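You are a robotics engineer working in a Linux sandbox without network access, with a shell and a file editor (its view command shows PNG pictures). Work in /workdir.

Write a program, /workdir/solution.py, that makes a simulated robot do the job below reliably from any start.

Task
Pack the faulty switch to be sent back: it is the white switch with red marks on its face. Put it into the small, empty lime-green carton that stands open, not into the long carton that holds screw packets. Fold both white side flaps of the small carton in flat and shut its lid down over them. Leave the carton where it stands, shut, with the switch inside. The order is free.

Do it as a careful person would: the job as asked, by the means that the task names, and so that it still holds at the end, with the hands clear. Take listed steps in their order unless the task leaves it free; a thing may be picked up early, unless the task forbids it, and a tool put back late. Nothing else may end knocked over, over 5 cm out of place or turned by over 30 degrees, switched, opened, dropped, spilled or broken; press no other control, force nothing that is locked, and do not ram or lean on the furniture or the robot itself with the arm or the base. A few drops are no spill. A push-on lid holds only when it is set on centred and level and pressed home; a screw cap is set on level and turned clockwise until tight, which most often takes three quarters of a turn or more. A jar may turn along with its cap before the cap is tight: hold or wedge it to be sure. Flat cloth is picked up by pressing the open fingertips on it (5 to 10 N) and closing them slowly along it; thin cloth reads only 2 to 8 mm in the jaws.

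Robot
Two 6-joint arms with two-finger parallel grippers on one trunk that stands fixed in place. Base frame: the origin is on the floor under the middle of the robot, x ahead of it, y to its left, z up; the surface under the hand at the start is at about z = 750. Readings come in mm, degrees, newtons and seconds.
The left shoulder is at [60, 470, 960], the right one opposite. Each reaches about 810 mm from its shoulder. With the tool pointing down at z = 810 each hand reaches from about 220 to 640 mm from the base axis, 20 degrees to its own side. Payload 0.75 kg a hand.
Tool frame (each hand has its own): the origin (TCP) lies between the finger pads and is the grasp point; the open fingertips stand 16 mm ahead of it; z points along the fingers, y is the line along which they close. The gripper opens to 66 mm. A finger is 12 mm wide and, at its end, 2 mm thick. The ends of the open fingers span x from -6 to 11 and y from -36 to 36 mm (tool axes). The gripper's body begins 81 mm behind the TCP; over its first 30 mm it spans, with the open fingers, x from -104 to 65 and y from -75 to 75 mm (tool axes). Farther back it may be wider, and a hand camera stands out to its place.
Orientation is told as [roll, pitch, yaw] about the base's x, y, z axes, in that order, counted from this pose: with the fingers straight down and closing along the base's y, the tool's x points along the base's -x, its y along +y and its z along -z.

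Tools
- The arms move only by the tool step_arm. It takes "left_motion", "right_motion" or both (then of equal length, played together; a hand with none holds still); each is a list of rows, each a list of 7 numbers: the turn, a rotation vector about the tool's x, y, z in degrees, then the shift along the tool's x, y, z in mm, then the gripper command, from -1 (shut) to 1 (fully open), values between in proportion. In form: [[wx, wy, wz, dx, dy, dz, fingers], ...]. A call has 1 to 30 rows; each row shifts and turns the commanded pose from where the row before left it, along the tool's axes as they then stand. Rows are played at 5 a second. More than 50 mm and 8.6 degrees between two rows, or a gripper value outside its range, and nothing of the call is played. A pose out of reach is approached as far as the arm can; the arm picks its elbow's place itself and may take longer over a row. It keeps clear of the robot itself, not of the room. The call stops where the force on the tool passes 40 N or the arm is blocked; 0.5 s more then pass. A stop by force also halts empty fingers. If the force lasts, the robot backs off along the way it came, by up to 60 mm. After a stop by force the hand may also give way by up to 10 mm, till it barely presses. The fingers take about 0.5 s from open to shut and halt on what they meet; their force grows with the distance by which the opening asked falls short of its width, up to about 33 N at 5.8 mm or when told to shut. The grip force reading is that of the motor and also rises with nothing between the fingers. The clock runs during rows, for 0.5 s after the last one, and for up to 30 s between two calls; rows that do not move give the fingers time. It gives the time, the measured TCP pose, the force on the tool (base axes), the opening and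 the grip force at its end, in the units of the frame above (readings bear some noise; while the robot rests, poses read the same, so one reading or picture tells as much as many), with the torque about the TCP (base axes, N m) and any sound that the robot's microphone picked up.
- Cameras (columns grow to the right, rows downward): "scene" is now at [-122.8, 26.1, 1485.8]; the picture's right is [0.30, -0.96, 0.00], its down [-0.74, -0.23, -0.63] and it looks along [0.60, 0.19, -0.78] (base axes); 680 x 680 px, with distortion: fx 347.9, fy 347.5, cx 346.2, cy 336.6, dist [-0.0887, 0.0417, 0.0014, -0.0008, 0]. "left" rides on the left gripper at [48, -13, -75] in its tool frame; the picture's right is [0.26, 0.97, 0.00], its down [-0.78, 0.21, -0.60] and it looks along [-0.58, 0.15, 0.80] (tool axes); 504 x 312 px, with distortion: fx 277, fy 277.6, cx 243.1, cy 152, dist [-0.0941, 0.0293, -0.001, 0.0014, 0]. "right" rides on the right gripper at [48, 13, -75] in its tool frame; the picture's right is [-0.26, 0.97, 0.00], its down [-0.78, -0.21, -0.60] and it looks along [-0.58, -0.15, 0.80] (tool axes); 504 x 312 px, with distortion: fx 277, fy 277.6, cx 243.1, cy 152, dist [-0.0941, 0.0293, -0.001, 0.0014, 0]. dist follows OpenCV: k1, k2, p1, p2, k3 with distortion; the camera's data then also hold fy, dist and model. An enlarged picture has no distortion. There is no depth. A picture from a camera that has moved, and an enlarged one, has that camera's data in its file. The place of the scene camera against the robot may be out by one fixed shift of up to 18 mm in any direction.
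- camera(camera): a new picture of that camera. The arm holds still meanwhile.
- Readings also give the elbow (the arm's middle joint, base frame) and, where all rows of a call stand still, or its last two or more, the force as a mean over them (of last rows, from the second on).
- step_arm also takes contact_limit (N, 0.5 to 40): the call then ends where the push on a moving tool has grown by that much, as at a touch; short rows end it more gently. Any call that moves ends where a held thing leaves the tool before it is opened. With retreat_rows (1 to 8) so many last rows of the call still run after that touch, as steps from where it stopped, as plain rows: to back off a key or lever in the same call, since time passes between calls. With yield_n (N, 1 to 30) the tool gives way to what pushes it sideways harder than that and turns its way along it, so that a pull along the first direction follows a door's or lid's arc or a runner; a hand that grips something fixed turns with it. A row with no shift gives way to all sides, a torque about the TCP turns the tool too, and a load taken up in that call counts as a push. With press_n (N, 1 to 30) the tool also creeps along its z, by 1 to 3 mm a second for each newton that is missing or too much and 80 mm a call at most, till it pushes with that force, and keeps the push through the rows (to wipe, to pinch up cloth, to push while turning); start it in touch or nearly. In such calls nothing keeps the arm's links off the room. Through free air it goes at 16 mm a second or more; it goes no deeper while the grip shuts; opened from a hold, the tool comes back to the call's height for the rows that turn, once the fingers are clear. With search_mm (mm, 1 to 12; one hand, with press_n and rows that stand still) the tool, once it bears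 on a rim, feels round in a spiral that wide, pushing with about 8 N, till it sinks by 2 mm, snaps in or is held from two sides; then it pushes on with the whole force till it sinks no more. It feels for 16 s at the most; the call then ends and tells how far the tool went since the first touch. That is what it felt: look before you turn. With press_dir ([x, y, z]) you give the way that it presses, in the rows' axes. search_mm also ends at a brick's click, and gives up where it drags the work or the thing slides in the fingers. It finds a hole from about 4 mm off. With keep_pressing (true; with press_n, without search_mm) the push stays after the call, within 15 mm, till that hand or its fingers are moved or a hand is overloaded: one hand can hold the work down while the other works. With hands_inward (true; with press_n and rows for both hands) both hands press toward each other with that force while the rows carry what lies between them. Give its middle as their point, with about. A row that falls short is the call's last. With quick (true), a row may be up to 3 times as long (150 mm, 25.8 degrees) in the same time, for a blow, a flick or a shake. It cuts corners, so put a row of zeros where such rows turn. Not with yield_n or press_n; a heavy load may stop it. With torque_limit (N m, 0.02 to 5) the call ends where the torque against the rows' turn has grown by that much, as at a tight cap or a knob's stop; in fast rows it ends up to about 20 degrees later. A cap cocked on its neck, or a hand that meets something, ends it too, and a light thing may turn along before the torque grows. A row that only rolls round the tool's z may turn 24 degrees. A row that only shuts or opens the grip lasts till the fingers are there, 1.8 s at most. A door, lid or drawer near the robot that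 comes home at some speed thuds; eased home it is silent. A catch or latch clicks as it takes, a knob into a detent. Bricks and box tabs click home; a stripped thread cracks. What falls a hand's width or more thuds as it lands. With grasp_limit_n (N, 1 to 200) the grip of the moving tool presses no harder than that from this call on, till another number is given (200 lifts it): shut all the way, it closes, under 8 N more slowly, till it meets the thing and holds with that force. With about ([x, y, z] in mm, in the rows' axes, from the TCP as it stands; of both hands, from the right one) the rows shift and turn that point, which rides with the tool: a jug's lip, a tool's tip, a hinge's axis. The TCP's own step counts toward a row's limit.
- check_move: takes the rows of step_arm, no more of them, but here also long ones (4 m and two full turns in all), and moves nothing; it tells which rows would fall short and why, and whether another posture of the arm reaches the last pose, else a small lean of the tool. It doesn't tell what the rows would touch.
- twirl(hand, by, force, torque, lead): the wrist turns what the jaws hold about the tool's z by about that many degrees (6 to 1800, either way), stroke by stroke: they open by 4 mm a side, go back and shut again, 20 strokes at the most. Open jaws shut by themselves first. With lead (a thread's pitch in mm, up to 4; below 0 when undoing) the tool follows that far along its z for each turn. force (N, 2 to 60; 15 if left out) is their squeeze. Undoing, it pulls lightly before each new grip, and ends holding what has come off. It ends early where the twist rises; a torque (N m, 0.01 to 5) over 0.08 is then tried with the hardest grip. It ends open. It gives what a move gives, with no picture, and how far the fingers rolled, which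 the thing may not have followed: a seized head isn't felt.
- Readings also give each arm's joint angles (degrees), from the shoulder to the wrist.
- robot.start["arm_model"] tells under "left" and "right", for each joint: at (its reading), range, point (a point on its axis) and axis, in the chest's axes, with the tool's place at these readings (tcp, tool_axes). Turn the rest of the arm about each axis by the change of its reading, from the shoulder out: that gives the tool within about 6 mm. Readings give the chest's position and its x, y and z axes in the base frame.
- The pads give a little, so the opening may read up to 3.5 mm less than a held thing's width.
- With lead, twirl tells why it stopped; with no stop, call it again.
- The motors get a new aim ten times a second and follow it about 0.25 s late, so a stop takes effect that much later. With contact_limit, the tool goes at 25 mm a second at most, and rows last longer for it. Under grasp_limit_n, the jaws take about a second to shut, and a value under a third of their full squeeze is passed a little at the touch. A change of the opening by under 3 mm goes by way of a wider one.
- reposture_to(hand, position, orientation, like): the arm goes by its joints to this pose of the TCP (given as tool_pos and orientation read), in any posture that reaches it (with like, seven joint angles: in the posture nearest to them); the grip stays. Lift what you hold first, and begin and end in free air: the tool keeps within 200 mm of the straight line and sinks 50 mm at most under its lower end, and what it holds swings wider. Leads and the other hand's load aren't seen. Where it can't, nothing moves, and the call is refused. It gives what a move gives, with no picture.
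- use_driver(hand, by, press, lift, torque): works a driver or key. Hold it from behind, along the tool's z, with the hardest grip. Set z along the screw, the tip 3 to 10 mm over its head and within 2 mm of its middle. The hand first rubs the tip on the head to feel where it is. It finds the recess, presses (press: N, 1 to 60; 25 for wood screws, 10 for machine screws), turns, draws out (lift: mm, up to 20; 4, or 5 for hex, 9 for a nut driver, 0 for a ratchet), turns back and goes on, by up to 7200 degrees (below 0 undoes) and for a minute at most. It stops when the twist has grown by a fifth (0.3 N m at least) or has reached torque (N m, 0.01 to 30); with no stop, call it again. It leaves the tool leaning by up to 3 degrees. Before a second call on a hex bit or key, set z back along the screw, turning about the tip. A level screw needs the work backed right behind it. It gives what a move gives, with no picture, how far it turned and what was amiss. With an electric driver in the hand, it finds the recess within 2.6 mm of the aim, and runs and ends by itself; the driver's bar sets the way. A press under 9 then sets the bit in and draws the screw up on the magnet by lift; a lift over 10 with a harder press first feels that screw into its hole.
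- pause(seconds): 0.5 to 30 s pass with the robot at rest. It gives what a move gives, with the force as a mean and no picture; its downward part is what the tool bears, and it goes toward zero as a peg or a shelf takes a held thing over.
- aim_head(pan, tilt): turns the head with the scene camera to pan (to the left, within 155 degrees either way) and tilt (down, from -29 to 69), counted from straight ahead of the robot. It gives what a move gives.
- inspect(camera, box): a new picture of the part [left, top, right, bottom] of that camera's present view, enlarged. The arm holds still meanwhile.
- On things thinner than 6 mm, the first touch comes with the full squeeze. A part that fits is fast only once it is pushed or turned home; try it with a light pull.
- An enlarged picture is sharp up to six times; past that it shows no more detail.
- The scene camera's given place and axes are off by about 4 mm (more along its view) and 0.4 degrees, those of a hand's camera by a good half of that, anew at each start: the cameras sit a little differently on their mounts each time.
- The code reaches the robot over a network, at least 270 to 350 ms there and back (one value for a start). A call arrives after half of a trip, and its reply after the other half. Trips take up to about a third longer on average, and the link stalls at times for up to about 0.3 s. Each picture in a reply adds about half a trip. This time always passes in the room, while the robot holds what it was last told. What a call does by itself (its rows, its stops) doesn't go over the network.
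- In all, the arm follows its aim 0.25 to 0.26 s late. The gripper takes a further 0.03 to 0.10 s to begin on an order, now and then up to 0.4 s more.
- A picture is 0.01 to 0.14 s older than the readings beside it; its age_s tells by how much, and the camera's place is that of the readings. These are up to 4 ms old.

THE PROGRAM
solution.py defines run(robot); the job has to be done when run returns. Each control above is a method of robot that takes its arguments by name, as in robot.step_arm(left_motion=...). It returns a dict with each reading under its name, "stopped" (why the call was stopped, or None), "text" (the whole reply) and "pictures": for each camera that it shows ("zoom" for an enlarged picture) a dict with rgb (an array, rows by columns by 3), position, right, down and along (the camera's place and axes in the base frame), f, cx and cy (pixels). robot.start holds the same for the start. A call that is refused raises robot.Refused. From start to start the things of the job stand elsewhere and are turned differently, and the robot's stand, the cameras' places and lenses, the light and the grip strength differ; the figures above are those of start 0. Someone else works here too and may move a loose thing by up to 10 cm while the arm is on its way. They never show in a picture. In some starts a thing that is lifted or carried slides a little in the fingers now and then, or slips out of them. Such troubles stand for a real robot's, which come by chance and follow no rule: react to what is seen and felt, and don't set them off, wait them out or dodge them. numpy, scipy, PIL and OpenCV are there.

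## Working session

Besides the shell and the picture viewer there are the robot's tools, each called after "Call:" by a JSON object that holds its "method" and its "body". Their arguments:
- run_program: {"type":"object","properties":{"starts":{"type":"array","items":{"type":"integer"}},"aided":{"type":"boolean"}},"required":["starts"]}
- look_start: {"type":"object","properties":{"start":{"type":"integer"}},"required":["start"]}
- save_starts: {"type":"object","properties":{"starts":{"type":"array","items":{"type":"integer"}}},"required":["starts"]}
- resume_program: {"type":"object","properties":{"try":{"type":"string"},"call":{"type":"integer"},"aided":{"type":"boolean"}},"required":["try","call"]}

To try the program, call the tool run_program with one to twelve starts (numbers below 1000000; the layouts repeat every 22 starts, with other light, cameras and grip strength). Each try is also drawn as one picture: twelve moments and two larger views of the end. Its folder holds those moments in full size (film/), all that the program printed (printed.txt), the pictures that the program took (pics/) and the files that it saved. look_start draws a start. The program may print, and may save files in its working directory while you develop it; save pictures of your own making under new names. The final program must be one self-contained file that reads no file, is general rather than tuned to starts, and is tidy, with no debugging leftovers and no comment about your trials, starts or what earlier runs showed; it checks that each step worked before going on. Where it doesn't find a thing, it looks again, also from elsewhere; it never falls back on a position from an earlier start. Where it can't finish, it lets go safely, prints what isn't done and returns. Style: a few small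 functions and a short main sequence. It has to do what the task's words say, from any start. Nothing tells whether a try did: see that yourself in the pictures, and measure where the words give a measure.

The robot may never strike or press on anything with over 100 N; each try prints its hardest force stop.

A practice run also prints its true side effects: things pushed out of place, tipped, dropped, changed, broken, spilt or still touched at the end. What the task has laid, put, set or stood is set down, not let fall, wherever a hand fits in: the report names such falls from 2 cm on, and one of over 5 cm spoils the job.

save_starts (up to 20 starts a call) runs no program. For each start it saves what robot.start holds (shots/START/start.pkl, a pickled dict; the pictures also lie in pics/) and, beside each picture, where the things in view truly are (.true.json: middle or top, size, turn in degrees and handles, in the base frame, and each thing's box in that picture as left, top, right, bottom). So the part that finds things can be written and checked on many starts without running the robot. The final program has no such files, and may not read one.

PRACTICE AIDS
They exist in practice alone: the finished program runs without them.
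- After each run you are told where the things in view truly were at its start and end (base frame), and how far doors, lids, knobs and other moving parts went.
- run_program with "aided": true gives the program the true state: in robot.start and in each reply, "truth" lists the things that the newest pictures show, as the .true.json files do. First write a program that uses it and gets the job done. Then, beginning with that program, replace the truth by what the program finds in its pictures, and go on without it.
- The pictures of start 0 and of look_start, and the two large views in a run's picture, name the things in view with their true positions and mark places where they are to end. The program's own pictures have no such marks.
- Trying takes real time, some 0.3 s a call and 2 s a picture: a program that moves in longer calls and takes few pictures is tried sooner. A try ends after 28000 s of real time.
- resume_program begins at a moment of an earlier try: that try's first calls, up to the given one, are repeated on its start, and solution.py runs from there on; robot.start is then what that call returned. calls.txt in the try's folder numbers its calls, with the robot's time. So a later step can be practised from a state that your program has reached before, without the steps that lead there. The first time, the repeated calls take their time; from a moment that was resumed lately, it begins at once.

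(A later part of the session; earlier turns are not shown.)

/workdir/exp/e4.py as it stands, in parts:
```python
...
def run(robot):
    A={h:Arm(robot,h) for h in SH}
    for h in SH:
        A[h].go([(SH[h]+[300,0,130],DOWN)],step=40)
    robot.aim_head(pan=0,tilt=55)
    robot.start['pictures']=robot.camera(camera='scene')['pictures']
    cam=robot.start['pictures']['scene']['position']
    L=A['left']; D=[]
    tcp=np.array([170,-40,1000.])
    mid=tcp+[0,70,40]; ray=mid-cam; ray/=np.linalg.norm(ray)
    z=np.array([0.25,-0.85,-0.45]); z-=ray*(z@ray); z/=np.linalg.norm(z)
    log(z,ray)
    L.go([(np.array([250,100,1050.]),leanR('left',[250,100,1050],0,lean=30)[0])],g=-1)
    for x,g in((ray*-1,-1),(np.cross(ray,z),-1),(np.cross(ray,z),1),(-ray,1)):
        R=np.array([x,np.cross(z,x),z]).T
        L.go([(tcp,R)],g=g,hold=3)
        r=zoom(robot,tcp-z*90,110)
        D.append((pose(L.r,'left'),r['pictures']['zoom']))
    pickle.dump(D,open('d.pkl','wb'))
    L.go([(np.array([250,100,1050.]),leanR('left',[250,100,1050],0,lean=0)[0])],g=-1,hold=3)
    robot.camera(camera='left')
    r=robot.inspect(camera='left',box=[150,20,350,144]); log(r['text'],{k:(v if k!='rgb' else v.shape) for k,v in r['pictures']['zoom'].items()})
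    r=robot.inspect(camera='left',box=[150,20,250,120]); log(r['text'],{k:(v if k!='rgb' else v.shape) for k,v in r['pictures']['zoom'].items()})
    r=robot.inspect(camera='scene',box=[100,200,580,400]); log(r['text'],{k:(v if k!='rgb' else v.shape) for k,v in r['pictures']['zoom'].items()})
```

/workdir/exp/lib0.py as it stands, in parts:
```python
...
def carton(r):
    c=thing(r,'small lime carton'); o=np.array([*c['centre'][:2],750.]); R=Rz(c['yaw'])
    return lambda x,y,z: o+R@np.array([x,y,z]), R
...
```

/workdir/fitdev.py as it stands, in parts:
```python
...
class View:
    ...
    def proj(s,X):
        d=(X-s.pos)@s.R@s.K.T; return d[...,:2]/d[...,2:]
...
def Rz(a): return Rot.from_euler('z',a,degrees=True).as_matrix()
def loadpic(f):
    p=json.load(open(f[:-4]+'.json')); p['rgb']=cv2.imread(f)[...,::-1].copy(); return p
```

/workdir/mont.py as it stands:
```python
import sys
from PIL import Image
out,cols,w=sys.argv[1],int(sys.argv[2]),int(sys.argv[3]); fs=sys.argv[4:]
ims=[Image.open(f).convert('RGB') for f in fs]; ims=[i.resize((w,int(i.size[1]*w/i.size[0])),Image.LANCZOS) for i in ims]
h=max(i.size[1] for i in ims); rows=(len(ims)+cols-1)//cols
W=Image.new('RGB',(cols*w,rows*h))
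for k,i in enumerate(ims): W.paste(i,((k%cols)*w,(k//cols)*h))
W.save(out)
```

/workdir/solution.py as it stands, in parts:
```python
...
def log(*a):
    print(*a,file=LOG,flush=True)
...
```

View /workdir/pics/a.png

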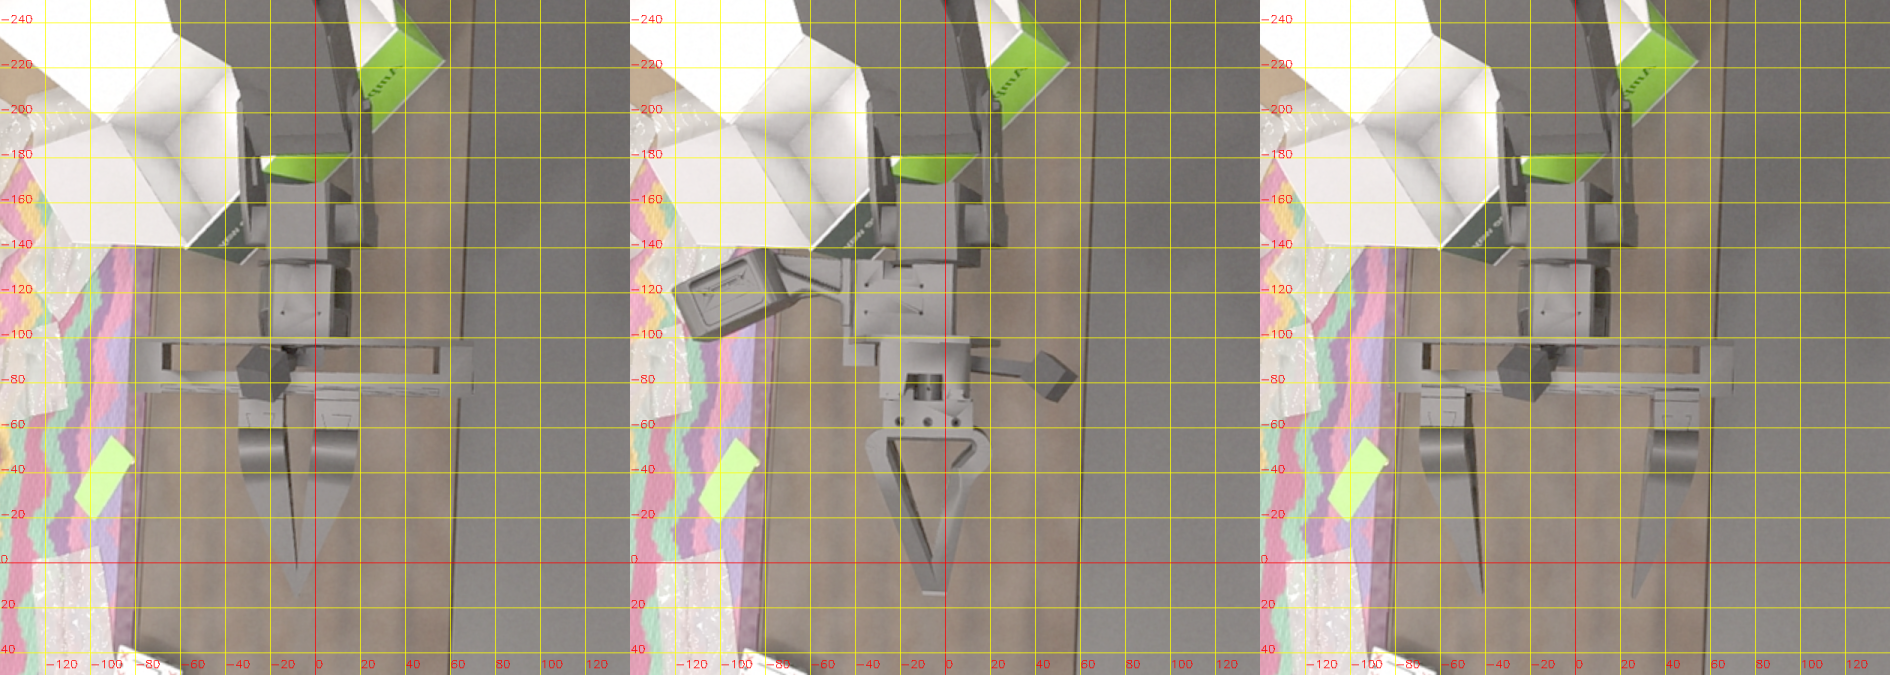

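```bash
cd /workdir
cat > an4.py <<'E'
from fitdev import *
ims=[]
for s,c,y in((1,(438,-184),-64),(3,(371,-246),-106),(0,(292,-86),73)):
    v=View(loadpic(f'runs/003_start{s}/pics/002_zoom.png'))
    a,b=np.meshgrid(np.arange(-70,70,.25),np.arange(-50,50,.25))
    X=np.stack([a,b,0*a],-1)@Rz(y).T+[*c,767]
    uv=v.proj(X).astype(np.float32); im=cv2.remap(v.rgb,uv[...,0],uv[...,1],cv2.INTER_LINEAR).astype(int)
    red=((im[...,0]-im[...,1]>50)&(im[...,0]>130)).astype(np.uint8)
    n,l,st,ce=cv2.connectedComponentsWithStats(red)
    P=np.array([ce[i]/4 for i in range(1,n) if 100<st[i,4]<700]); print(P-P.mean(0) if len(P)==4 else P,[(st[i,2:]/[4,4,16]) for i in range(1,n) if 30<st[i,4]<700])
E
python3 an4.py
```

```text
[[ 22.8  -7.8]
 [-22.9  -7.4]
 [ 22.9   7.4]
 [-22.8   7.8]] [array([ 7.5,  7. , 27.9]), array([ 7.5,  7. , 26.9]), array([1.2, 4.8, 5.2]), array([ 7.5,  7. , 27.4]), array([ 7.8,  7. , 28.1])]
[[ 22.6  -7.8]
 [-22.7  -7.3]
 [ 22.7   7.3]
 [-22.6   7.8]] [array([ 7.5,  7. , 27.4]), array([ 7.5,  7. , 27.7]), array([1.2, 4.8, 5.4]), array([ 7.2,  7. , 27.9]), array([ 7.2,  7.2, 28. ])]
[[-22.6  -7.8]
 [ 22.8  -7.3]
 [-22.8   7.3]
 [ 22.7   7.8]] [array([ 7.5,  7. , 27. ]), array([ 7.5,  7. , 26.6]), array([1.2, 4.8, 5.4]), array([ 7.2,  7. , 26.1]), array([ 7.2,  7. , 26.1])]
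```

```bash
cd /workdir; mkdir -p src; cat > src/a_base.py <<'E'
"""Put the red-marked switch into the small lime carton, fold its flaps in and shut its lid.

Lengths are in mm and angles in degrees. The carton's own frame stands on the table under its
middle, with x along its length and y towards the hinge of the lid. A hand pose is
[x, y, z, lean_x, lean_y, yaw]: the fingertips' place, how far they point away from straight
down, and the hand's turn about the vertical.
"""
from dataclasses import dataclass, replace
from itertools import product

import cv2
import numpy as np
from scipy.ndimage import map_coordinates
from scipy.optimize import least_squares
from scipy.spatial.transform import Rotation

TABLE = 750.0
UP = np.array([0.0, 0.0, 1.0])
WORK_X, WORK_Y = (170, 600), (-620, 620)


class Trouble(Exception):
    """A step that could not be done."""


def rotation(vector):
    return Rotation.from_rotvec(vector, degrees=True).as_matrix()


def turn_between(axes, other):
    """Rotation vector, in base axes, that takes axes to other."""
    return Rotation.from_matrix(other @ axes.T).as_rotvec(degrees=True)


def heading(angle):
    return np.array([np.cos(np.radians(angle)), np.sin(np.radians(angle)), 0.0])


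def bearing(vector):
    return np.degrees(np.arctan2(vector[1], vector[0]))


def wrap(angle, period=360):
    return (angle + period / 2) % period - period / 2


# ---------------------------------------------------------------- the carton's shape

NOTHING, WHITE, GREEN, PRINTED = range(4)
PANEL_COLOURS = [(WHITE, WHITE), (PRINTED, WHITE), (GREEN, WHITE), (PRINTED, WHITE), (GREEN, WHITE),
                 (WHITE, WHITE), (WHITE, WHITE), (PRINTED, WHITE), (GREEN, WHITE)]
LID = 2


@dataclass(frozen=True)
class Hinge:
    """A folding panel: the side it stands on, its crease's place and its length."""
    name: str
    side: np.ndarray
    offset: float
    height: float
    length: float

    def point(self, angle, radius, clear=0.0):
        """A point of the panel at this opening angle, or one that far clear of its outer face."""
        cos, sin = heading(angle)[:2]
        return (self.side * (self.offset - radius * cos + clear * sin)
                + UP * (self.height + radius * sin + clear * cos))


HINGES = [Hinge("the first side flap", heading(180), 98.6, 62.3, 71.0),
          Hinge("the second side flap", heading(0), 98.6, 62.3, 71.0),
          Hinge("the lid", heading(90), 62.7, 66.6, 126.0)]


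@dataclass(frozen=True)
class Carton:
    origin: np.ndarray
    axes: np.ndarray
    angles: tuple = (130.0, 130.0, 130.0)

    def world(self, points):
        return np.asarray(points) @ self.axes.T + self.origin

    def local(self, points):
        return (np.asarray(points) - self.origin) @ self.axes

    def opened(self, part, angle):
        return replace(self, angles=tuple(angle if i == part else a for i, a in enumerate(self.angles)))

    def panels(self):
        """Corners of floor, walls, flaps, lid and tuck lip, anticlockwise as seen from outside."""
        x, y = heading(0), heading(90)
        foot = np.array([[-100, -62.7, 0], [100, -62.7, 0], [100, 62.7, 0], [-100, 62.7, 0]])
        quads = [foot[::-1] + UP]
        for a, b, height in zip(foot, np.roll(foot, -1, 0), (65, 62.3, 65, 62.3)):
            quads.append([a, b, b + height * UP, a + height * UP])
        for flap, angle in zip(HINGES[:LID], self.angles):
            root, edge = flap.point(angle, 0), flap.point(angle, flap.length)
            quads.append([root - 60.8 * y, root + 60.8 * y, edge + 57.5 * y, edge - 27.7 * y])
        for half, near, far in ((100.5, (0, 0), (126, 0)), (95.5, (121, 0), (121, -22))):
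            a, b = (HINGES[LID].point(self.angles[LID], *p) for p in (near, far))
            quads.append([a + half * x, a - half * x, b - half * x, b + half * x])
        return self.world(quads)

    def surface(self):
        """Points spread over everything but the floor."""
        u, v = (g.reshape(-1, 1) for g in np.meshgrid(np.linspace(0, 1, 17), np.linspace(0, 1, 9)))
        return np.vstack([(a + (b - a) * u) * (1 - v) + (d + (c - d) * u) * v
                          for a, b, c, d in self.panels()[1:]])


E
cat > src/b_see.py <<'E'
# ---------------------------------------------------------------- seeing

class View:
    """An undistorted picture and its camera."""

    def __init__(self, picture):
        self.lens = np.array([[picture["f"], 0, picture["cx"]],
                              [0, picture.get("fy", picture["f"]), picture["cy"]], [0, 0, 1]])
        rgb = cv2.undistort(np.asarray(picture["rgb"]), self.lens, np.array(picture.get("dist", [0.0] * 5)))
        self.rgb = cv2.GaussianBlur(rgb.astype(np.float32), (0, 0), 0.7)
        self.position = np.array(picture["position"], float)
        self.axes = np.array([picture["right"], picture["down"], picture["along"]], float).T
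        self.hidden = np.zeros(rgb.shape[:2], np.uint8)
        self.pale = self.rgb.min(2)
        self.lime = self.rgb[..., 1] - self.rgb[..., [0, 2]].max(2)

    def project(self, points):
        seen = (points - self.position) @ self.axes @ self.lens.T
        return seen[..., :2] / np.maximum(seen[..., 2:], 1.0)

    def rays(self, pixels):
        return np.c_[pixels, np.ones(len(pixels))] @ np.linalg.inv(self.lens).T @ self.axes.T

    def shows(self, pixels):
        return sample(1 - self.hidden, pixels, order=0, mode="constant") > 0

    def colours(self):
        """How much each pixel looks like white card and like lime print, from 0 to 1."""
        top = self.rgb.max(2) + 8
        bright = np.clip((self.pale / np.percentile(self.pale, 99) - 0.3) / 0.25, 0, 1)
        plain = np.clip((self.pale / top - 0.62) / 0.12, 0, 1)
        return np.dstack([bright * plain, np.clip((self.lime / top - 0.1) / 0.12, 0, 1)])

    def from_above(self, low, high, height, scale=1.0):
        """The level plane at this height as a map, its columns along x and its rows along y."""
        x, y = np.meshgrid(np.arange(low[0], high[0], 1 / scale), np.arange(low[1], high[1], 1 / scale))
        pixels = self.project(np.dstack([x, y, np.full_like(x, height)])).astype(np.float32)
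        return cv2.remap(self.rgb, pixels[..., 0], pixels[..., 1], cv2.INTER_LINEAR)


def sample(image, pixels, order=1, mode="nearest"):
    return map_coordinates(image, [pixels[..., 1], pixels[..., 0]], order=order, mode=mode)


def trace(view, panels, pixels):
    """Colour and depth of the carton's nearest panel at these pixels."""
    rays = view.rays(pixels)
    corners = panels - view.position
    rims = np.cross(corners, np.roll(corners, -1, 1))
    colour, depth = np.full(len(rays), NOTHING), np.full(len(rays), np.inf)
    for corner, rim, (outer, inner) in zip(corners[:, 0], rims, PANEL_COLOURS):
        normal = rim.sum(0)
        facing = normal @ corner
        distance = facing / (rays @ normal + 1e-9)
        hit = (rays @ rim.T * facing > 0).all(1) & (distance < depth)
        colour[hit], depth[hit] = outer if facing < 0 else inner, distance[hit]
    return colour, depth


def match_carton(view, guesses, span, cell):
    """Slide each guess's outline over the picture by up to span pixels; the best come first."""
    colours = view.colours()
    colours[..., 0] -= 0.35
    colours[view.hidden > 0] = 0
    small = cv2.resize(colours, None, fx=1 / cell, fy=1 / cell, interpolation=cv2.INTER_AREA)
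    slide, margin = int(span / cell), 80
    small = np.pad(small, ((margin, margin), (margin, margin), (0, 0)))
    found = []
    for guess in guesses:
        panels = guess.panels()
        cells = view.project(panels).reshape(-1, 2) / cell
        left, top = np.maximum(cells.min(0) - 3, slide - margin).astype(int)
        right, bottom = np.minimum(cells.max(0) + 4, np.array(small.shape[1::-1]) - margin - slide).astype(int)
        if right <= left or bottom <= top:
            continue
        grid = np.dstack(np.meshgrid(np.arange(left, right), np.arange(top, bottom)))
        colour = trace(view, panels, (grid.reshape(-1, 2) + 0.5) * cell - 0.5)[0].reshape(grid.shape[:2])
        white, green = colour == WHITE, colour == GREEN
        around = cv2.dilate(white.astype(np.uint8), np.ones((5, 5))) > 0
        pattern = np.dstack([white * 1.0 - (around & ~white), green * 1.5 + (colour == PRINTED) * 0.6 - white])
        window = small[top + margin - slide:bottom + margin + slide, left + margin - slide:right + margin + slide]
        scores = cv2.matchTemplate(window, pattern.astype(np.float32), cv2.TM_CCORR)
        _, score, _, best = cv2.minMaxLoc(scores / np.sqrt((pattern ** 2).sum()))
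        middle = guess.origin + 65 * UP
        ray = view.rays([view.project(middle) + (np.array(best) - slide) * cell])[0]
        origin = view.position + ray * (middle[2] - view.position[2]) / ray[2] - 65 * UP
        found.append((score, replace(guess, origin=origin)))
    return [carton for _, carton in sorted(found, key=lambda item: -item[0])]


def edge_points(panels, spots):
    panel, corner, share = spots
    return panels[panel, corner] * (1 - share[:, None]) + panels[panel, (corner + 1) % 4] * share[:, None]


def find_edges(view, carton, reach):
    """For spots on the carton's visible outlines: the normal, the edge found along it, its strength."""
    panels = carton.panels()
    spots = [g.ravel() for g in np.meshgrid(np.arange(1, len(panels)), np.arange(4), np.linspace(0.06, 0.94, 12))]
    points = edge_points(panels, spots)
    pixels = view.project(points)
    along = view.project(edge_points(panels, spots[:2] + [spots[2] + 0.05])) - pixels
    length = np.linalg.norm(along, axis=1) + 1e-9
    normal = along[:, ::-1] * [-1, 1] / length[:, None]
    before, after = (trace(view, panels, pixels + step * normal)[0] for step in (-2, 2))
    in_front = trace(view, panels, pixels)[1] > (points - view.position) @ view.axes[:, 2] - 3
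    white = (before == WHITE) != (after == WHITE)
    green = (np.minimum(before, after) == NOTHING) & (np.maximum(before, after) == GREEN)
    keep = (white | green) & in_front & view.shows(pixels) & (length > 0.3)
    rising = np.where(np.where(white, after == WHITE, after == GREEN), 1, -1)[keep, None]
    pixels, normal = pixels[keep], normal[keep]
    steps = np.arange(-reach - 1, reach + 1.1, 0.5)
    line = pixels[:, None] + steps[:, None] * normal[:, None]
    profile = rising * np.where(white[keep, None], sample(view.pale, line), sample(view.lime, line))
    contrast = (profile[:, 4:] - profile[:, :-4]) * view.shows(line[:, 2:-2])
    best = (contrast * np.exp(-0.5 * (steps[2:-2] / reach) ** 2)).argmax(1)
    rows = np.arange(len(best))
    return [s[keep] for s in spots], normal, line[rows, best + 2], contrast[rows, best] > 8


def fit_carton(view, guess, reaches, slack):
    """Fit the carton's outlines to the picture; also gives the share of them that are seen in place.

    slack tells how far height, tilt and hinge angles may differ from the guess.
    """
    height, tilt, angle = slack
    spread = np.array([300, 300, height, tilt, tilt, 100, angle, angle, angle])

    def varied(change):
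        return Carton(guess.origin + change[:3], rotation(change[3:6]) @ guess.axes,
                      tuple(guess.angles + change[6:]))

    def misfit(change):
        return ((view.project(edge_points(varied(change).panels(), spots)) - found) * normal).sum(1) * strong

    def cost(change):
        miss = misfit(change)
        return np.r_[miss / (1 + (miss / (0.7 + reach / 5)) ** 2) ** 0.4, change / spread]

    change = np.zeros(9)
    for reach in reaches:
        spots, normal, found, strong = find_edges(view, varied(change), reach)
        if strong.sum() < 25:
            return guess, 0.0
        change = least_squares(cost, change, max_nfev=8).x
    return varied(change), np.mean(strong & (abs(misfit(change)) < 1.3))


SWITCH_TOP = 17.0
MARKS = np.array(list(product((-22.6, 22.6), (-7.5, 7.5))))
UNMARKED = np.array([(-12, -10), (-12, 10), (12, -10), (12, 10), (0, -10), (0, 10), (0, 0)])


@dataclass(frozen=True)
class Switch:
    """Where the middle of its underside is, and the direction of its length."""
    foot: np.ndarray
    yaw: float


def find_marks(view, low, high):
    """The white plate with four red crosses, if it lies face up between these corners."""
    height = TABLE + SWITCH_TOP
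    rgb = cv2.GaussianBlur(view.from_above(low, high, height), (0, 0), 1.5) + 5
    red = (rgb[..., 0] - rgb[..., 1:].max(2)) / rgb.max(2)
    tint = 1 - rgb.min(2) / rgb.max(2)
    plain = (tint < 0.25) & (rgb.min(2) > 0.35 * np.percentile(view.pale, 99))
    places = np.argwhere(plain)[:, ::-1].astype(float)
    best = (0.045, None, None)
    for yaw in range(0, 180, 5):
        axes = rotation(yaw * UP)[:2, :2]
        white = places
        for offset in UNMARKED @ axes.T:
            white = white[sample(plain, white + offset, 0, "constant")]
        if len(white):
            marks = sample(red, white[:, None] + MARKS @ axes.T, 1, "constant")
            score = marks.min(1) - sample(red, white[:, None] + UNMARKED @ axes.T).max(1)
            score[sample(tint, white[:, None] + MARKS @ axes.T).max(1) > 0.65] = 0
            if score.max() > best[0]:
                best = (score.max(), white[score.argmax()], axes)
    _, place, axes = best
    if place is None:
        return None
    marks = place + MARKS @ axes.T
    patch = np.array([p for p in product(range(-6, 7), repeat=2) if np.hypot(*p) <= 6])
    for _ in range(3):
        redness = sample(red, marks[:, None] + patch)
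        weight = np.maximum(redness - 0.5 * (redness.max(1) + np.median(redness, 1))[:, None], 0) + 1e-6
        marks = marks + weight @ patch / weight.sum(1, keepdims=True)
    length = marks[2:].mean(0) - marks[:2].mean(0)
    size = np.linalg.norm(length) / np.ptp(MARKS[:, 0])
    return np.r_[marks.mean(0) + low[:2], height], bearing(length), size, best[0]


E
cat > t1.py <<'E'
import pickle,json,time,sys
exec(open('src/a_base.py').read()+open('src/b_see.py').read())
np.set_printoptions(precision=1,suppress=True,linewidth=200)
for s in map(int,sys.argv[1:]):
    d=pickle.load(open(f'shots/{s}/start.pkl','rb')); g={x['name']:x for x in json.load(open(f'shots/{s}/pics/000_scene.true.json'))['things']}
    c=g['small lime carton']; v=View(d['pictures']['scene']); t=time.time()
    gs=[Carton(np.array([x,y,TABLE]),rotation(a*UP)) for x,y,a in product((300,440),range(-360,361,120),range(0,360,10))]
    m=match_carton(v,gs,36,3); t1=time.time()
    fs=[fit_carton(v,k,(6,4,2),(12,.3,1)) for k in m[:4]]
    f,q=max(fs,key=lambda a:a[1])
    out=[s,(f.origin-c['centre'])[:2],round(f.origin[2]-750,1),round(wrap(bearing(f.axes[:,0])-c['yaw']),1),[round(float(a[1]),2) for a in fs],round(t1-t,1),round(time.time()-t1,1)]
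    sw=g['red-crossed returned switch']; t=time.time()
    for cam in('scene','right'):
        r=find_marks(View(d['pictures'][cam]),np.array([170,-620.]),np.array([600,620.]))
        out+=['|',cam[0]]+([(r[0]-sw['centre'])[:2],round(wrap(r[1]-sw['yaw'],180)),round(r[2],2),round(r[3],2)] if r else [None])
    print(*out,round(time.time()-t,1))
E
python3 t1.py $(seq 0 39)
```

```text
0 [-14.6   1.6] 11.8 -0.4 [0.64, 0.54, 0.98, 0.53] 0.9 0.2 | s [245.2  88. ] 89 1.18 0.16 | r [ 6.8 -6.8] 2 1.01 0.19 3.2
1 [-19.3  -2.2] 12.3 -0.5 [0.8, 0.79, 0.79, 0.8] 0.9 0.2 | s [  93.  -279.8] -75 1.18 0.1 | r [11.6 10. ] 1 1.01 0.17 9.7
2 [-0.7 -2.4] 3.3 -0.1 [0.87, 0.87, 0.87, 0.45] 0.9 0.2 | s [ 228.1 -100.3] -74 1.41 0.08 | r [283.6  20.9] -1 1.14 0.16 7.2
3 [ 1.6 10.2] 4.7 0.2 [0.99, 0.99, 0.99, 0.99] 1.0 0.3 | s [ 162.9 -227.1] 3 1.34 0.17 | r [23.6 19.4] -76 1.39 0.13 4.4
4 [-7.7  3.7] 19.5 0.6 [0.92, 0.9, 0.46, 0.33] 0.9 0.2 | s [ 185.6 -329.5] 85 1.38 0.14 | r [ 215.2 -107.6] 18 1.08 0.23 3.7
5 [-0.   4.2] 16.5 0.4 [0.96, 0.95, 0.96, 0.96] 0.9 0.2 | s [208.5 188.2] -70 1.24 0.17 | r [ 246.7 -185.5] -47 1.18 0.22 4.9
6 [-1.6  4.6] 6.0 0.4 [0.93, 0.93, 0.93, 0.94] 0.8 0.2 | s [132.5 -23.6] -88 1.2 0.16 | r [-11.9  16.1] -83 1.2 0.14 4.5
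7 [-1.   6.1] 20.5 -0.8 [0.98, 0.99, 0.98, 0.98] 0.9 0.2 | s [129.1  42.1] 6 1.29 0.19 | r [ 173.7 -191.3] 38 1.24 0.19 4.3
8 [ 8.  13.4] 13.9 0.3 [0.96, 0.39, 0.95, 0.4] 1.0 0.3 | s [166.7 137.8] -29 1.22 0.14 | r [176.8 -92.2] -6 1.22 0.2 7.0
9 [1.5 1.7] 7.8 0.6 [0.95, 0.95, 0.96, 0.95] 1.2 0.4 | s [ 156.8 -595.3] -7 1.31 0.15 | r None 3.3
10 [1.  1.1] -2.7 0.4 [0.96, 0.97, 0.98, 0.96] 1.2 0.4 | s [111.7 192. ] 87 1.25 0.16 | r [ -10.9 -242.9] 3 1.12 0.11 5.5
11 [-8.7 -0.8] 8.3 -0.5 [0.89, 0.9, 0.9, 0.89] 0.9 0.2 | s [115.9 -93. ] 68 1.39 0.15 | r [178.4  34.9] -6 1.23 0.27 4.7
12 [ 4.7 14. ] 4.6 0.3 [0.97, 0.97, 0.97, 0.77] 1.0 0.2 | s [154.8 -72.5] -90 1.3 0.12 | r [-24.5  23.7] 88 1.18 0.14 3.0
13 [-4.1  1. ] 13.6 -0.2 [0.86, 0.83, 0.86, 0.88] 0.8 0.2 | s [  84.2 -130.4] 50 1.4 0.11 | r [-15.6  -1.6] 1 0.97 0.15 2.8
14 [1.4 2. ] 7.2 -0.3 [0.93, 0.93, 0.91, 0.93] 0.8 0.2 | s [  27.8 -375. ] 73 1.28 0.16 | r [  80.3 -292.4] -13 1.23 0.17 3.9
15 [0.2 7.8] 9.0 -0.5 [0.99, 0.99, 0.98, 0.74] 0.9 0.2 | s [169.8 140.8] -75 1.23 0.19 | r [-3.9 12.1] 0 1.0 0.17 3.6
16 [ 7.7 -8.3] 12.1 -0.1 [0.93, 0.93, 0.93, 0.94] 1.2 0.3 | s [170.3  82.7] -67 1.27 0.15 | r [215.5 152.4] 10 1.13 0.19 5.2
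17 [ 5.3 -9.1] 9.4 -0.5 [0.93, 0.93, 0.93, 0.93] 0.8 0.2 | s [228.4  63.3] -77 1.19 0.14 | r [140.2  54.9] -75 1.22 0.25 5.9
18 [9.6 3.8] 5.7 -0.3 [0.99, 0.98, 0.85, 0.99] 0.9 0.2 | s [289.8 176.9] 79 1.23 0.16 | r [296.4 -27.8] -81 1.26 0.22 3.3
19 [ -7.7 -12.5] 6.6 -0.1 [0.97, 0.97, 0.46, 0.74] 0.8 0.2 | s [  45.1 -203.8] 38 1.4 0.11 | r [  7.8 -27.1] 89 1.14 0.11 3.8
20 [ 0.4 -4. ] 9.3 0.4 [1.0, 1.0, 1.0, 1.0] 1.0 0.3 | s [ 164.2 -332.5] 1 1.35 0.17 | r [-0.3 -4.7] -4 1.0 0.19 2.3
21 [2.1 1.7] 5.4 0.5 [1.0, 0.99, 0.95, 0.99] 1.0 0.3 | s [ 137.5 -308.7] -24 1.32 0.18 | r [ 273.3 -258.4] 85 1.2 0.19 3.2
22 [8.6 4. ] 11.9 -1.1 [0.9, 0.49, 0.96, 0.45] 0.9 0.2 | s [267.6  99.6] -78 1.27 0.14 | r [ 266.2 -496.2] -86 1.23 0.2 7.7
23 [4.7 1.8] 10.4 -0.5 [0.86, 0.87, 0.87, 0.87] 0.9 0.2 | s [  27.1 -345.7] -26 1.21 0.1 | r [12.5  8.1] 0 1.02 0.15 5.0
24 [-7.2  8.5] 11.6 -0.1 [0.9, 0.9, 0.9, 0.9] 0.9 0.2 | s [ 5.1 -3.4] 78 1.34 0.09 | r [204.8 -91.5] -64 1.24 0.1 5.1
25 [-4.8 -8.6] 1.5 -0.2 [0.97, 0.97, 0.93, 0.43] 1.0 0.2 | s [192.7  81.9] -85 1.23 0.16 | r [19.5  6.2] 4 1.0 0.14 3.6
26 [-11.1   1.8] 4.2 -0.3 [0.85, 0.85, 0.88, 0.39] 1.1 0.3 | s [ 165.1 -326. ] 85 1.38 0.16 | r [-10.9   7.8] 1 0.98 0.16 5.2
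27 [13.   6.5] 4.8 0.6 [0.96, 0.97, 0.98, 0.98] 1.1 0.3 | s [202.7 256.3] -73 1.22 0.16 | r [180.9 -11.4] -68 1.05 0.22 7.3
28 [ 2.1 -1.9] 12.8 0.6 [0.9, 0.92, 0.89, 0.89] 1.2 0.3 | s [ 108.6 -192.7] 62 1.3 0.16 | r [-12.9   3.4] -83 1.24 0.11 7.1
29 [9.6 4.8] 6.3 -0.7 [0.98, 0.98, 0.81, 0.98] 1.3 0.3 | s [ 147.5 -158.6] 9 1.2 0.17 | r [ 171.6 -129.4] 47 1.06 0.2 4.3
30 [-2.3 12.9] 1.6 0.3 [0.98, 0.98, 0.31, 0.37] 1.0 0.2 | s [140.4 135. ] -35 1.18 0.16 | r [6.5 9.6] 0 0.99 0.19 3.6
31 [-3.1  3.4] 7.2 0.7 [0.98, 0.98, 0.97, 0.96] 0.8 0.2 | s [ 154.2 -592.2] -10 1.4 0.11 | r [ 129.6 -569.9] 0 1.27 0.1 4.5
32 [11.   7.5] 0.5 0.4 [0.95, 0.93, 0.96, 0.95] 0.9 0.2 | s [  50.8 -278.5] 2 1.27 0.17 | r [   5.  -239.3] -7 1.13 0.14 4.0
33 [-7.5  3. ] 13.1 -1.0 [0.93, 0.92, 0.92, 0.92] 0.8 0.2 | s [190.8 448.5] -9 1.17 0.15 | r [-9.2 -3.4] 81 1.33 0.13 6.0
34 [ 7.6 -9.1] 6.7 0.2 [0.98, 0.98, 0.95, 0.98] 1.1 0.3 | s [169.8 -97.4] 83 1.4 0.12 | r [125.5 -64.5] 74 1.28 0.11 3.5
35 [10.3 -0.6] 12.3 -0.2 [0.87, 0.87, 0.85, 0.85] 1.0 0.3 | s [  95.9 -130.1] 50 1.41 0.11 | r [-17.3   0.6] 0 0.98 0.18 4.7
36 [11.5 -0.2] 23.5 -0.1 [0.95, 0.96, 0.93, 0.97] 1.0 0.3 | s [131.5 121.9] 15 1.16 0.12 | r [  95.4 -327. ] -30 1.25 0.1 5.1
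37 [ 5.7 -4.5] 6.2 -1.1 [0.97, 0.95, 0.62, 0.98] 1.2 0.3 | s [171.2 130.8] -75 1.23 0.18 | r [-7.  15.1] 0 0.99 0.18 4.9
38 [  7.  -11.5] 11.8 0.2 [0.88, 0.87, 0.88, 0.88] 1.0 0.3 | s [167.8  84.6] -67 1.22 0.16 | r [213.9 155.5] 2 1.09 0.2 8.1
39 [8.5 7.4] 2.6 -0.3 [0.92, 0.93, 0.92, 0.9] 1.2 0.2 | s [101.6 -54.5] 16 1.36 0.14 | r [133.4 119.9] -77 1.26 0.24 5.9
```

```bash
cd /workdir; python3 - <<'E'
s=open('src/b_see.py').read()
i=s.index('SWITCH_TOP')
s=s[:i]+'''SWITCH_HEIGHT = 17.0
MARK = 22.6 + 7.5j
MARKS = np.array([MARK, MARK.conjugate(), -MARK, -MARK.conjugate()])
FACE = np.array([complex(x, y) for x, y in product(np.linspace(-27, 27, 28), np.linspace(-11, 11, 12))])


@dataclass(frozen=True)
class Switch:
    """The middle of its underside and the direction of its length."""
    foot: np.ndarray
    yaw: float


def at(image, places):
    """Values of a map at places written as complex numbers."""
    return sample(image, np.stack([places.real, places.imag], -1))


def find_marked_plate(view, low, high):
    """The white plate with a red cross in each corner, if it lies face up between these corners."""
    rgb = view.from_above(low, high, TABLE + SWITCH_HEIGHT) / np.percentile(view.pale, 99.8)
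    rgb = cv2.GaussianBlur(rgb, (0, 0), 1.8)
    red, pale = rgb[..., 0] - rgb[..., 1:].max(2), rgb.min(2)
    peaks = (red == cv2.dilate(red, np.ones((9, 9)))) & (red - cv2.blur(red, (15, 15)) > 0.02) & (pale > 0.2)
    spots = np.argwhere(peaks) @ [1j, 1]
    first, second = np.nonzero(np.triu(abs(abs(spots[:, None] - spots) / abs(2 * MARK) - 1) < 0.13))
    if not len(first):
        return None
    middles = np.tile((spots[first] + spots[second]) / 2, 2)
    turns = np.concatenate([(spots[first] - spots[second]) / (2 * mark) for mark in MARKS[:2]])
    faces = middles[:, None] + turns[:, None] * FACE
    pattern = np.exp(-0.5 * (abs(FACE[:, None] - MARKS) / 3) ** 2).sum(1)
    likeness = standardised(at(red, faces)) @ standardised(pattern)
    likeness[np.percentile(at(pale, faces), 25, axis=1) < 0.3] = 0
    best = likeness.argmax()
    if likeness[best] < 0.72:
        return None
    marks = middles[best] + turns[best] * MARKS
    patch = np.array([complex(*p) for p in product(range(-5, 6), repeat=2) if np.hypot(*p) < 5.5])
    for _ in range(3):
        redness = at(red, marks[:, None] + patch)
        weight = np.maximum(redness - np.median(redness, 1)[:, None], 1e-9)
        marks = marks + weight @ patch / weight.sum(1)
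    turn = np.vdot(MARKS, marks) / np.vdot(MARKS, MARKS)
    top = np.array([low[0] + marks.mean().real, low[1] + marks.mean().imag, TABLE + SWITCH_HEIGHT])
    return top, np.degrees(np.angle(turn)), abs(turn), likeness[best]


def standardised(values):
    values = values - values.mean(-1, keepdims=True)
    return values / (np.linalg.norm(values, axis=-1, keepdims=True) + 1e-9)


'''
open('src/b_see.py','w').write(s)
E
cat > t2.py <<'E'
import pickle,json,time,sys
exec((open('src/a_base.py').read()+open('src/b_see.py').read()).replace('< 0.72','< 0.0'))
np.set_printoptions(precision=0,suppress=True,linewidth=200)
t=time.time()
for s in map(int,sys.argv[1:]):
    d=pickle.load(open(f'shots/{s}/start.pkl','rb')); g={x['name']:x for x in json.load(open(f'shots/{s}/pics/000_scene.true.json'))['things']}
    sw=g['red-crossed returned switch']; out=[s]
    for cam in('scene','right','left'):
        vis=any(x['name']==sw['name'] for x in json.load(open(f'shots/{s}/pics/000_{cam}.true.json'))['things'])
        r=find_marked_plate(View(d['pictures'][cam]),np.array([170,-620.]),np.array([600,620.]))
        ok=r and np.linalg.norm((r[0]-sw['centre'])[:2])<45
        out+=['|',cam[0]+'v'*vis]+([('OK %d %.2f'%(wrap(r[1]-sw['yaw'],180),r[2])) if ok else 'x',round(r[3],2)] if r else [None])
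    print(*out)
print(time.time()-t)
E
python3 t2.py $(seq 0 39)
```

```text
0 | sv OK 1 1.05 0.82 | rv OK 2 1.02 0.96 | lv x 0.32
1 | sv x 0.6 | rv OK 0 1.01 0.95 | lv x 0.58
2 | sv x 0.65 | rv x 0.67 | lv x 0.52
3 | sv x 0.57 | rv OK 3 1.03 0.86 | lv x 0.39
4 | sv x 0.34 | rv x 0.15 | lv x 0.0
5 | sv x 0.65 | rv x 0.65 | lv x 0.67
6 | sv x 0.57 | rv x 0.7 | lv x 0.51
7 | sv x 0.22 | rv OK -1 1.03 0.91 | lv OK 16 1.07 0.71
8 | sv x 0.59 | rv OK 0 1.02 0.91 | lv x 0.5
9 | sv OK 0 1.03 0.79 | rv x 0.55 | lv x 0.0
10 | sv x 0.54 | rv OK -2 0.98 0.93 | lv x 0.49
11 | sv x 0.59 | rv x 0.68 | lv x 0.47
12 | sv x 0.45 | rv OK -3 0.98 0.95 | lv x 0.6
13 | sv x 0.6 | rv OK 0 0.99 0.93 | lv x 0.65
14 | sv x 0.56 | rv x 0.67 | lv x 0.0
15 | sv OK 0 1.02 0.78 | rv OK 0 1.00 0.97 | lv x 0.47
16 | sv OK 0 1.05 0.81 | rv OK 2 1.00 0.97 | lv x 0.4
17 | sv x 0.57 | rv OK -4 1.01 0.97 | lv x 0.46
18 | sv OK 0 1.03 0.83 | rv x 0.66 | lv x 0.6
19 | sv x 0.39 | rv OK -2 1.02 0.9 | lv x 0.4
20 | sv x 0.64 | rv OK -4 1.00 0.98 | lv x 0.54
21 | sv OK 1 1.03 0.87 | rv x 0.68 | lv x 0.65
22 | sv x 0.6 | rv x 0.62 | lv x 0.41
23 | sv x 0.58 | rv OK 0 1.03 0.94 | lv x 0.61
24 | sv x 0.62 | rv x 0.68 | lv x 0.53
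25 | sv OK -1 1.03 0.79 | rv OK 3 1.00 0.97 | lv x 0.0
26 | sv x 0.58 | rv OK 1 0.99 0.97 | lv x 0.29
27 | sv x 0.61 | rv OK -2 1.00 0.97 | lv x 0.71
28 | sv x 0.56 | rv x 0.56 | lv x 0.57
29 | sv x 0.52 | rv OK 0 0.99 0.97 | lv x 0.51
30 | sv x 0.6 | rv OK 0 1.00 0.98 | lv x 0.47
31 | sv x 0.6 | rv x 0.61 | lv x 0.0
32 | sv x 0.6 | rv OK -2 1.01 0.9 | lv x 0.47
33 | sv x 0.62 | rv OK 0 1.01 0.96 | lv x 0.56
34 | sv x 0.49 | rv x 0.58 | lv x 0.57
35 | sv x 0.52 | rv OK 0 0.99 0.94 | lv x 0.66
36 | sv x 0.65 | rv x 0.66 | lv x 0.0
37 | sv x 0.58 | rv OK 0 0.99 0.98 | lv x 0.56
38 | sv x 0.66 | rv OK 2 1.01 0.96 | lv x 0.5
39 | sv x 0.57 | rv OK -4 1.02 0.96 | lv x 0.61
13.883255004882812
```

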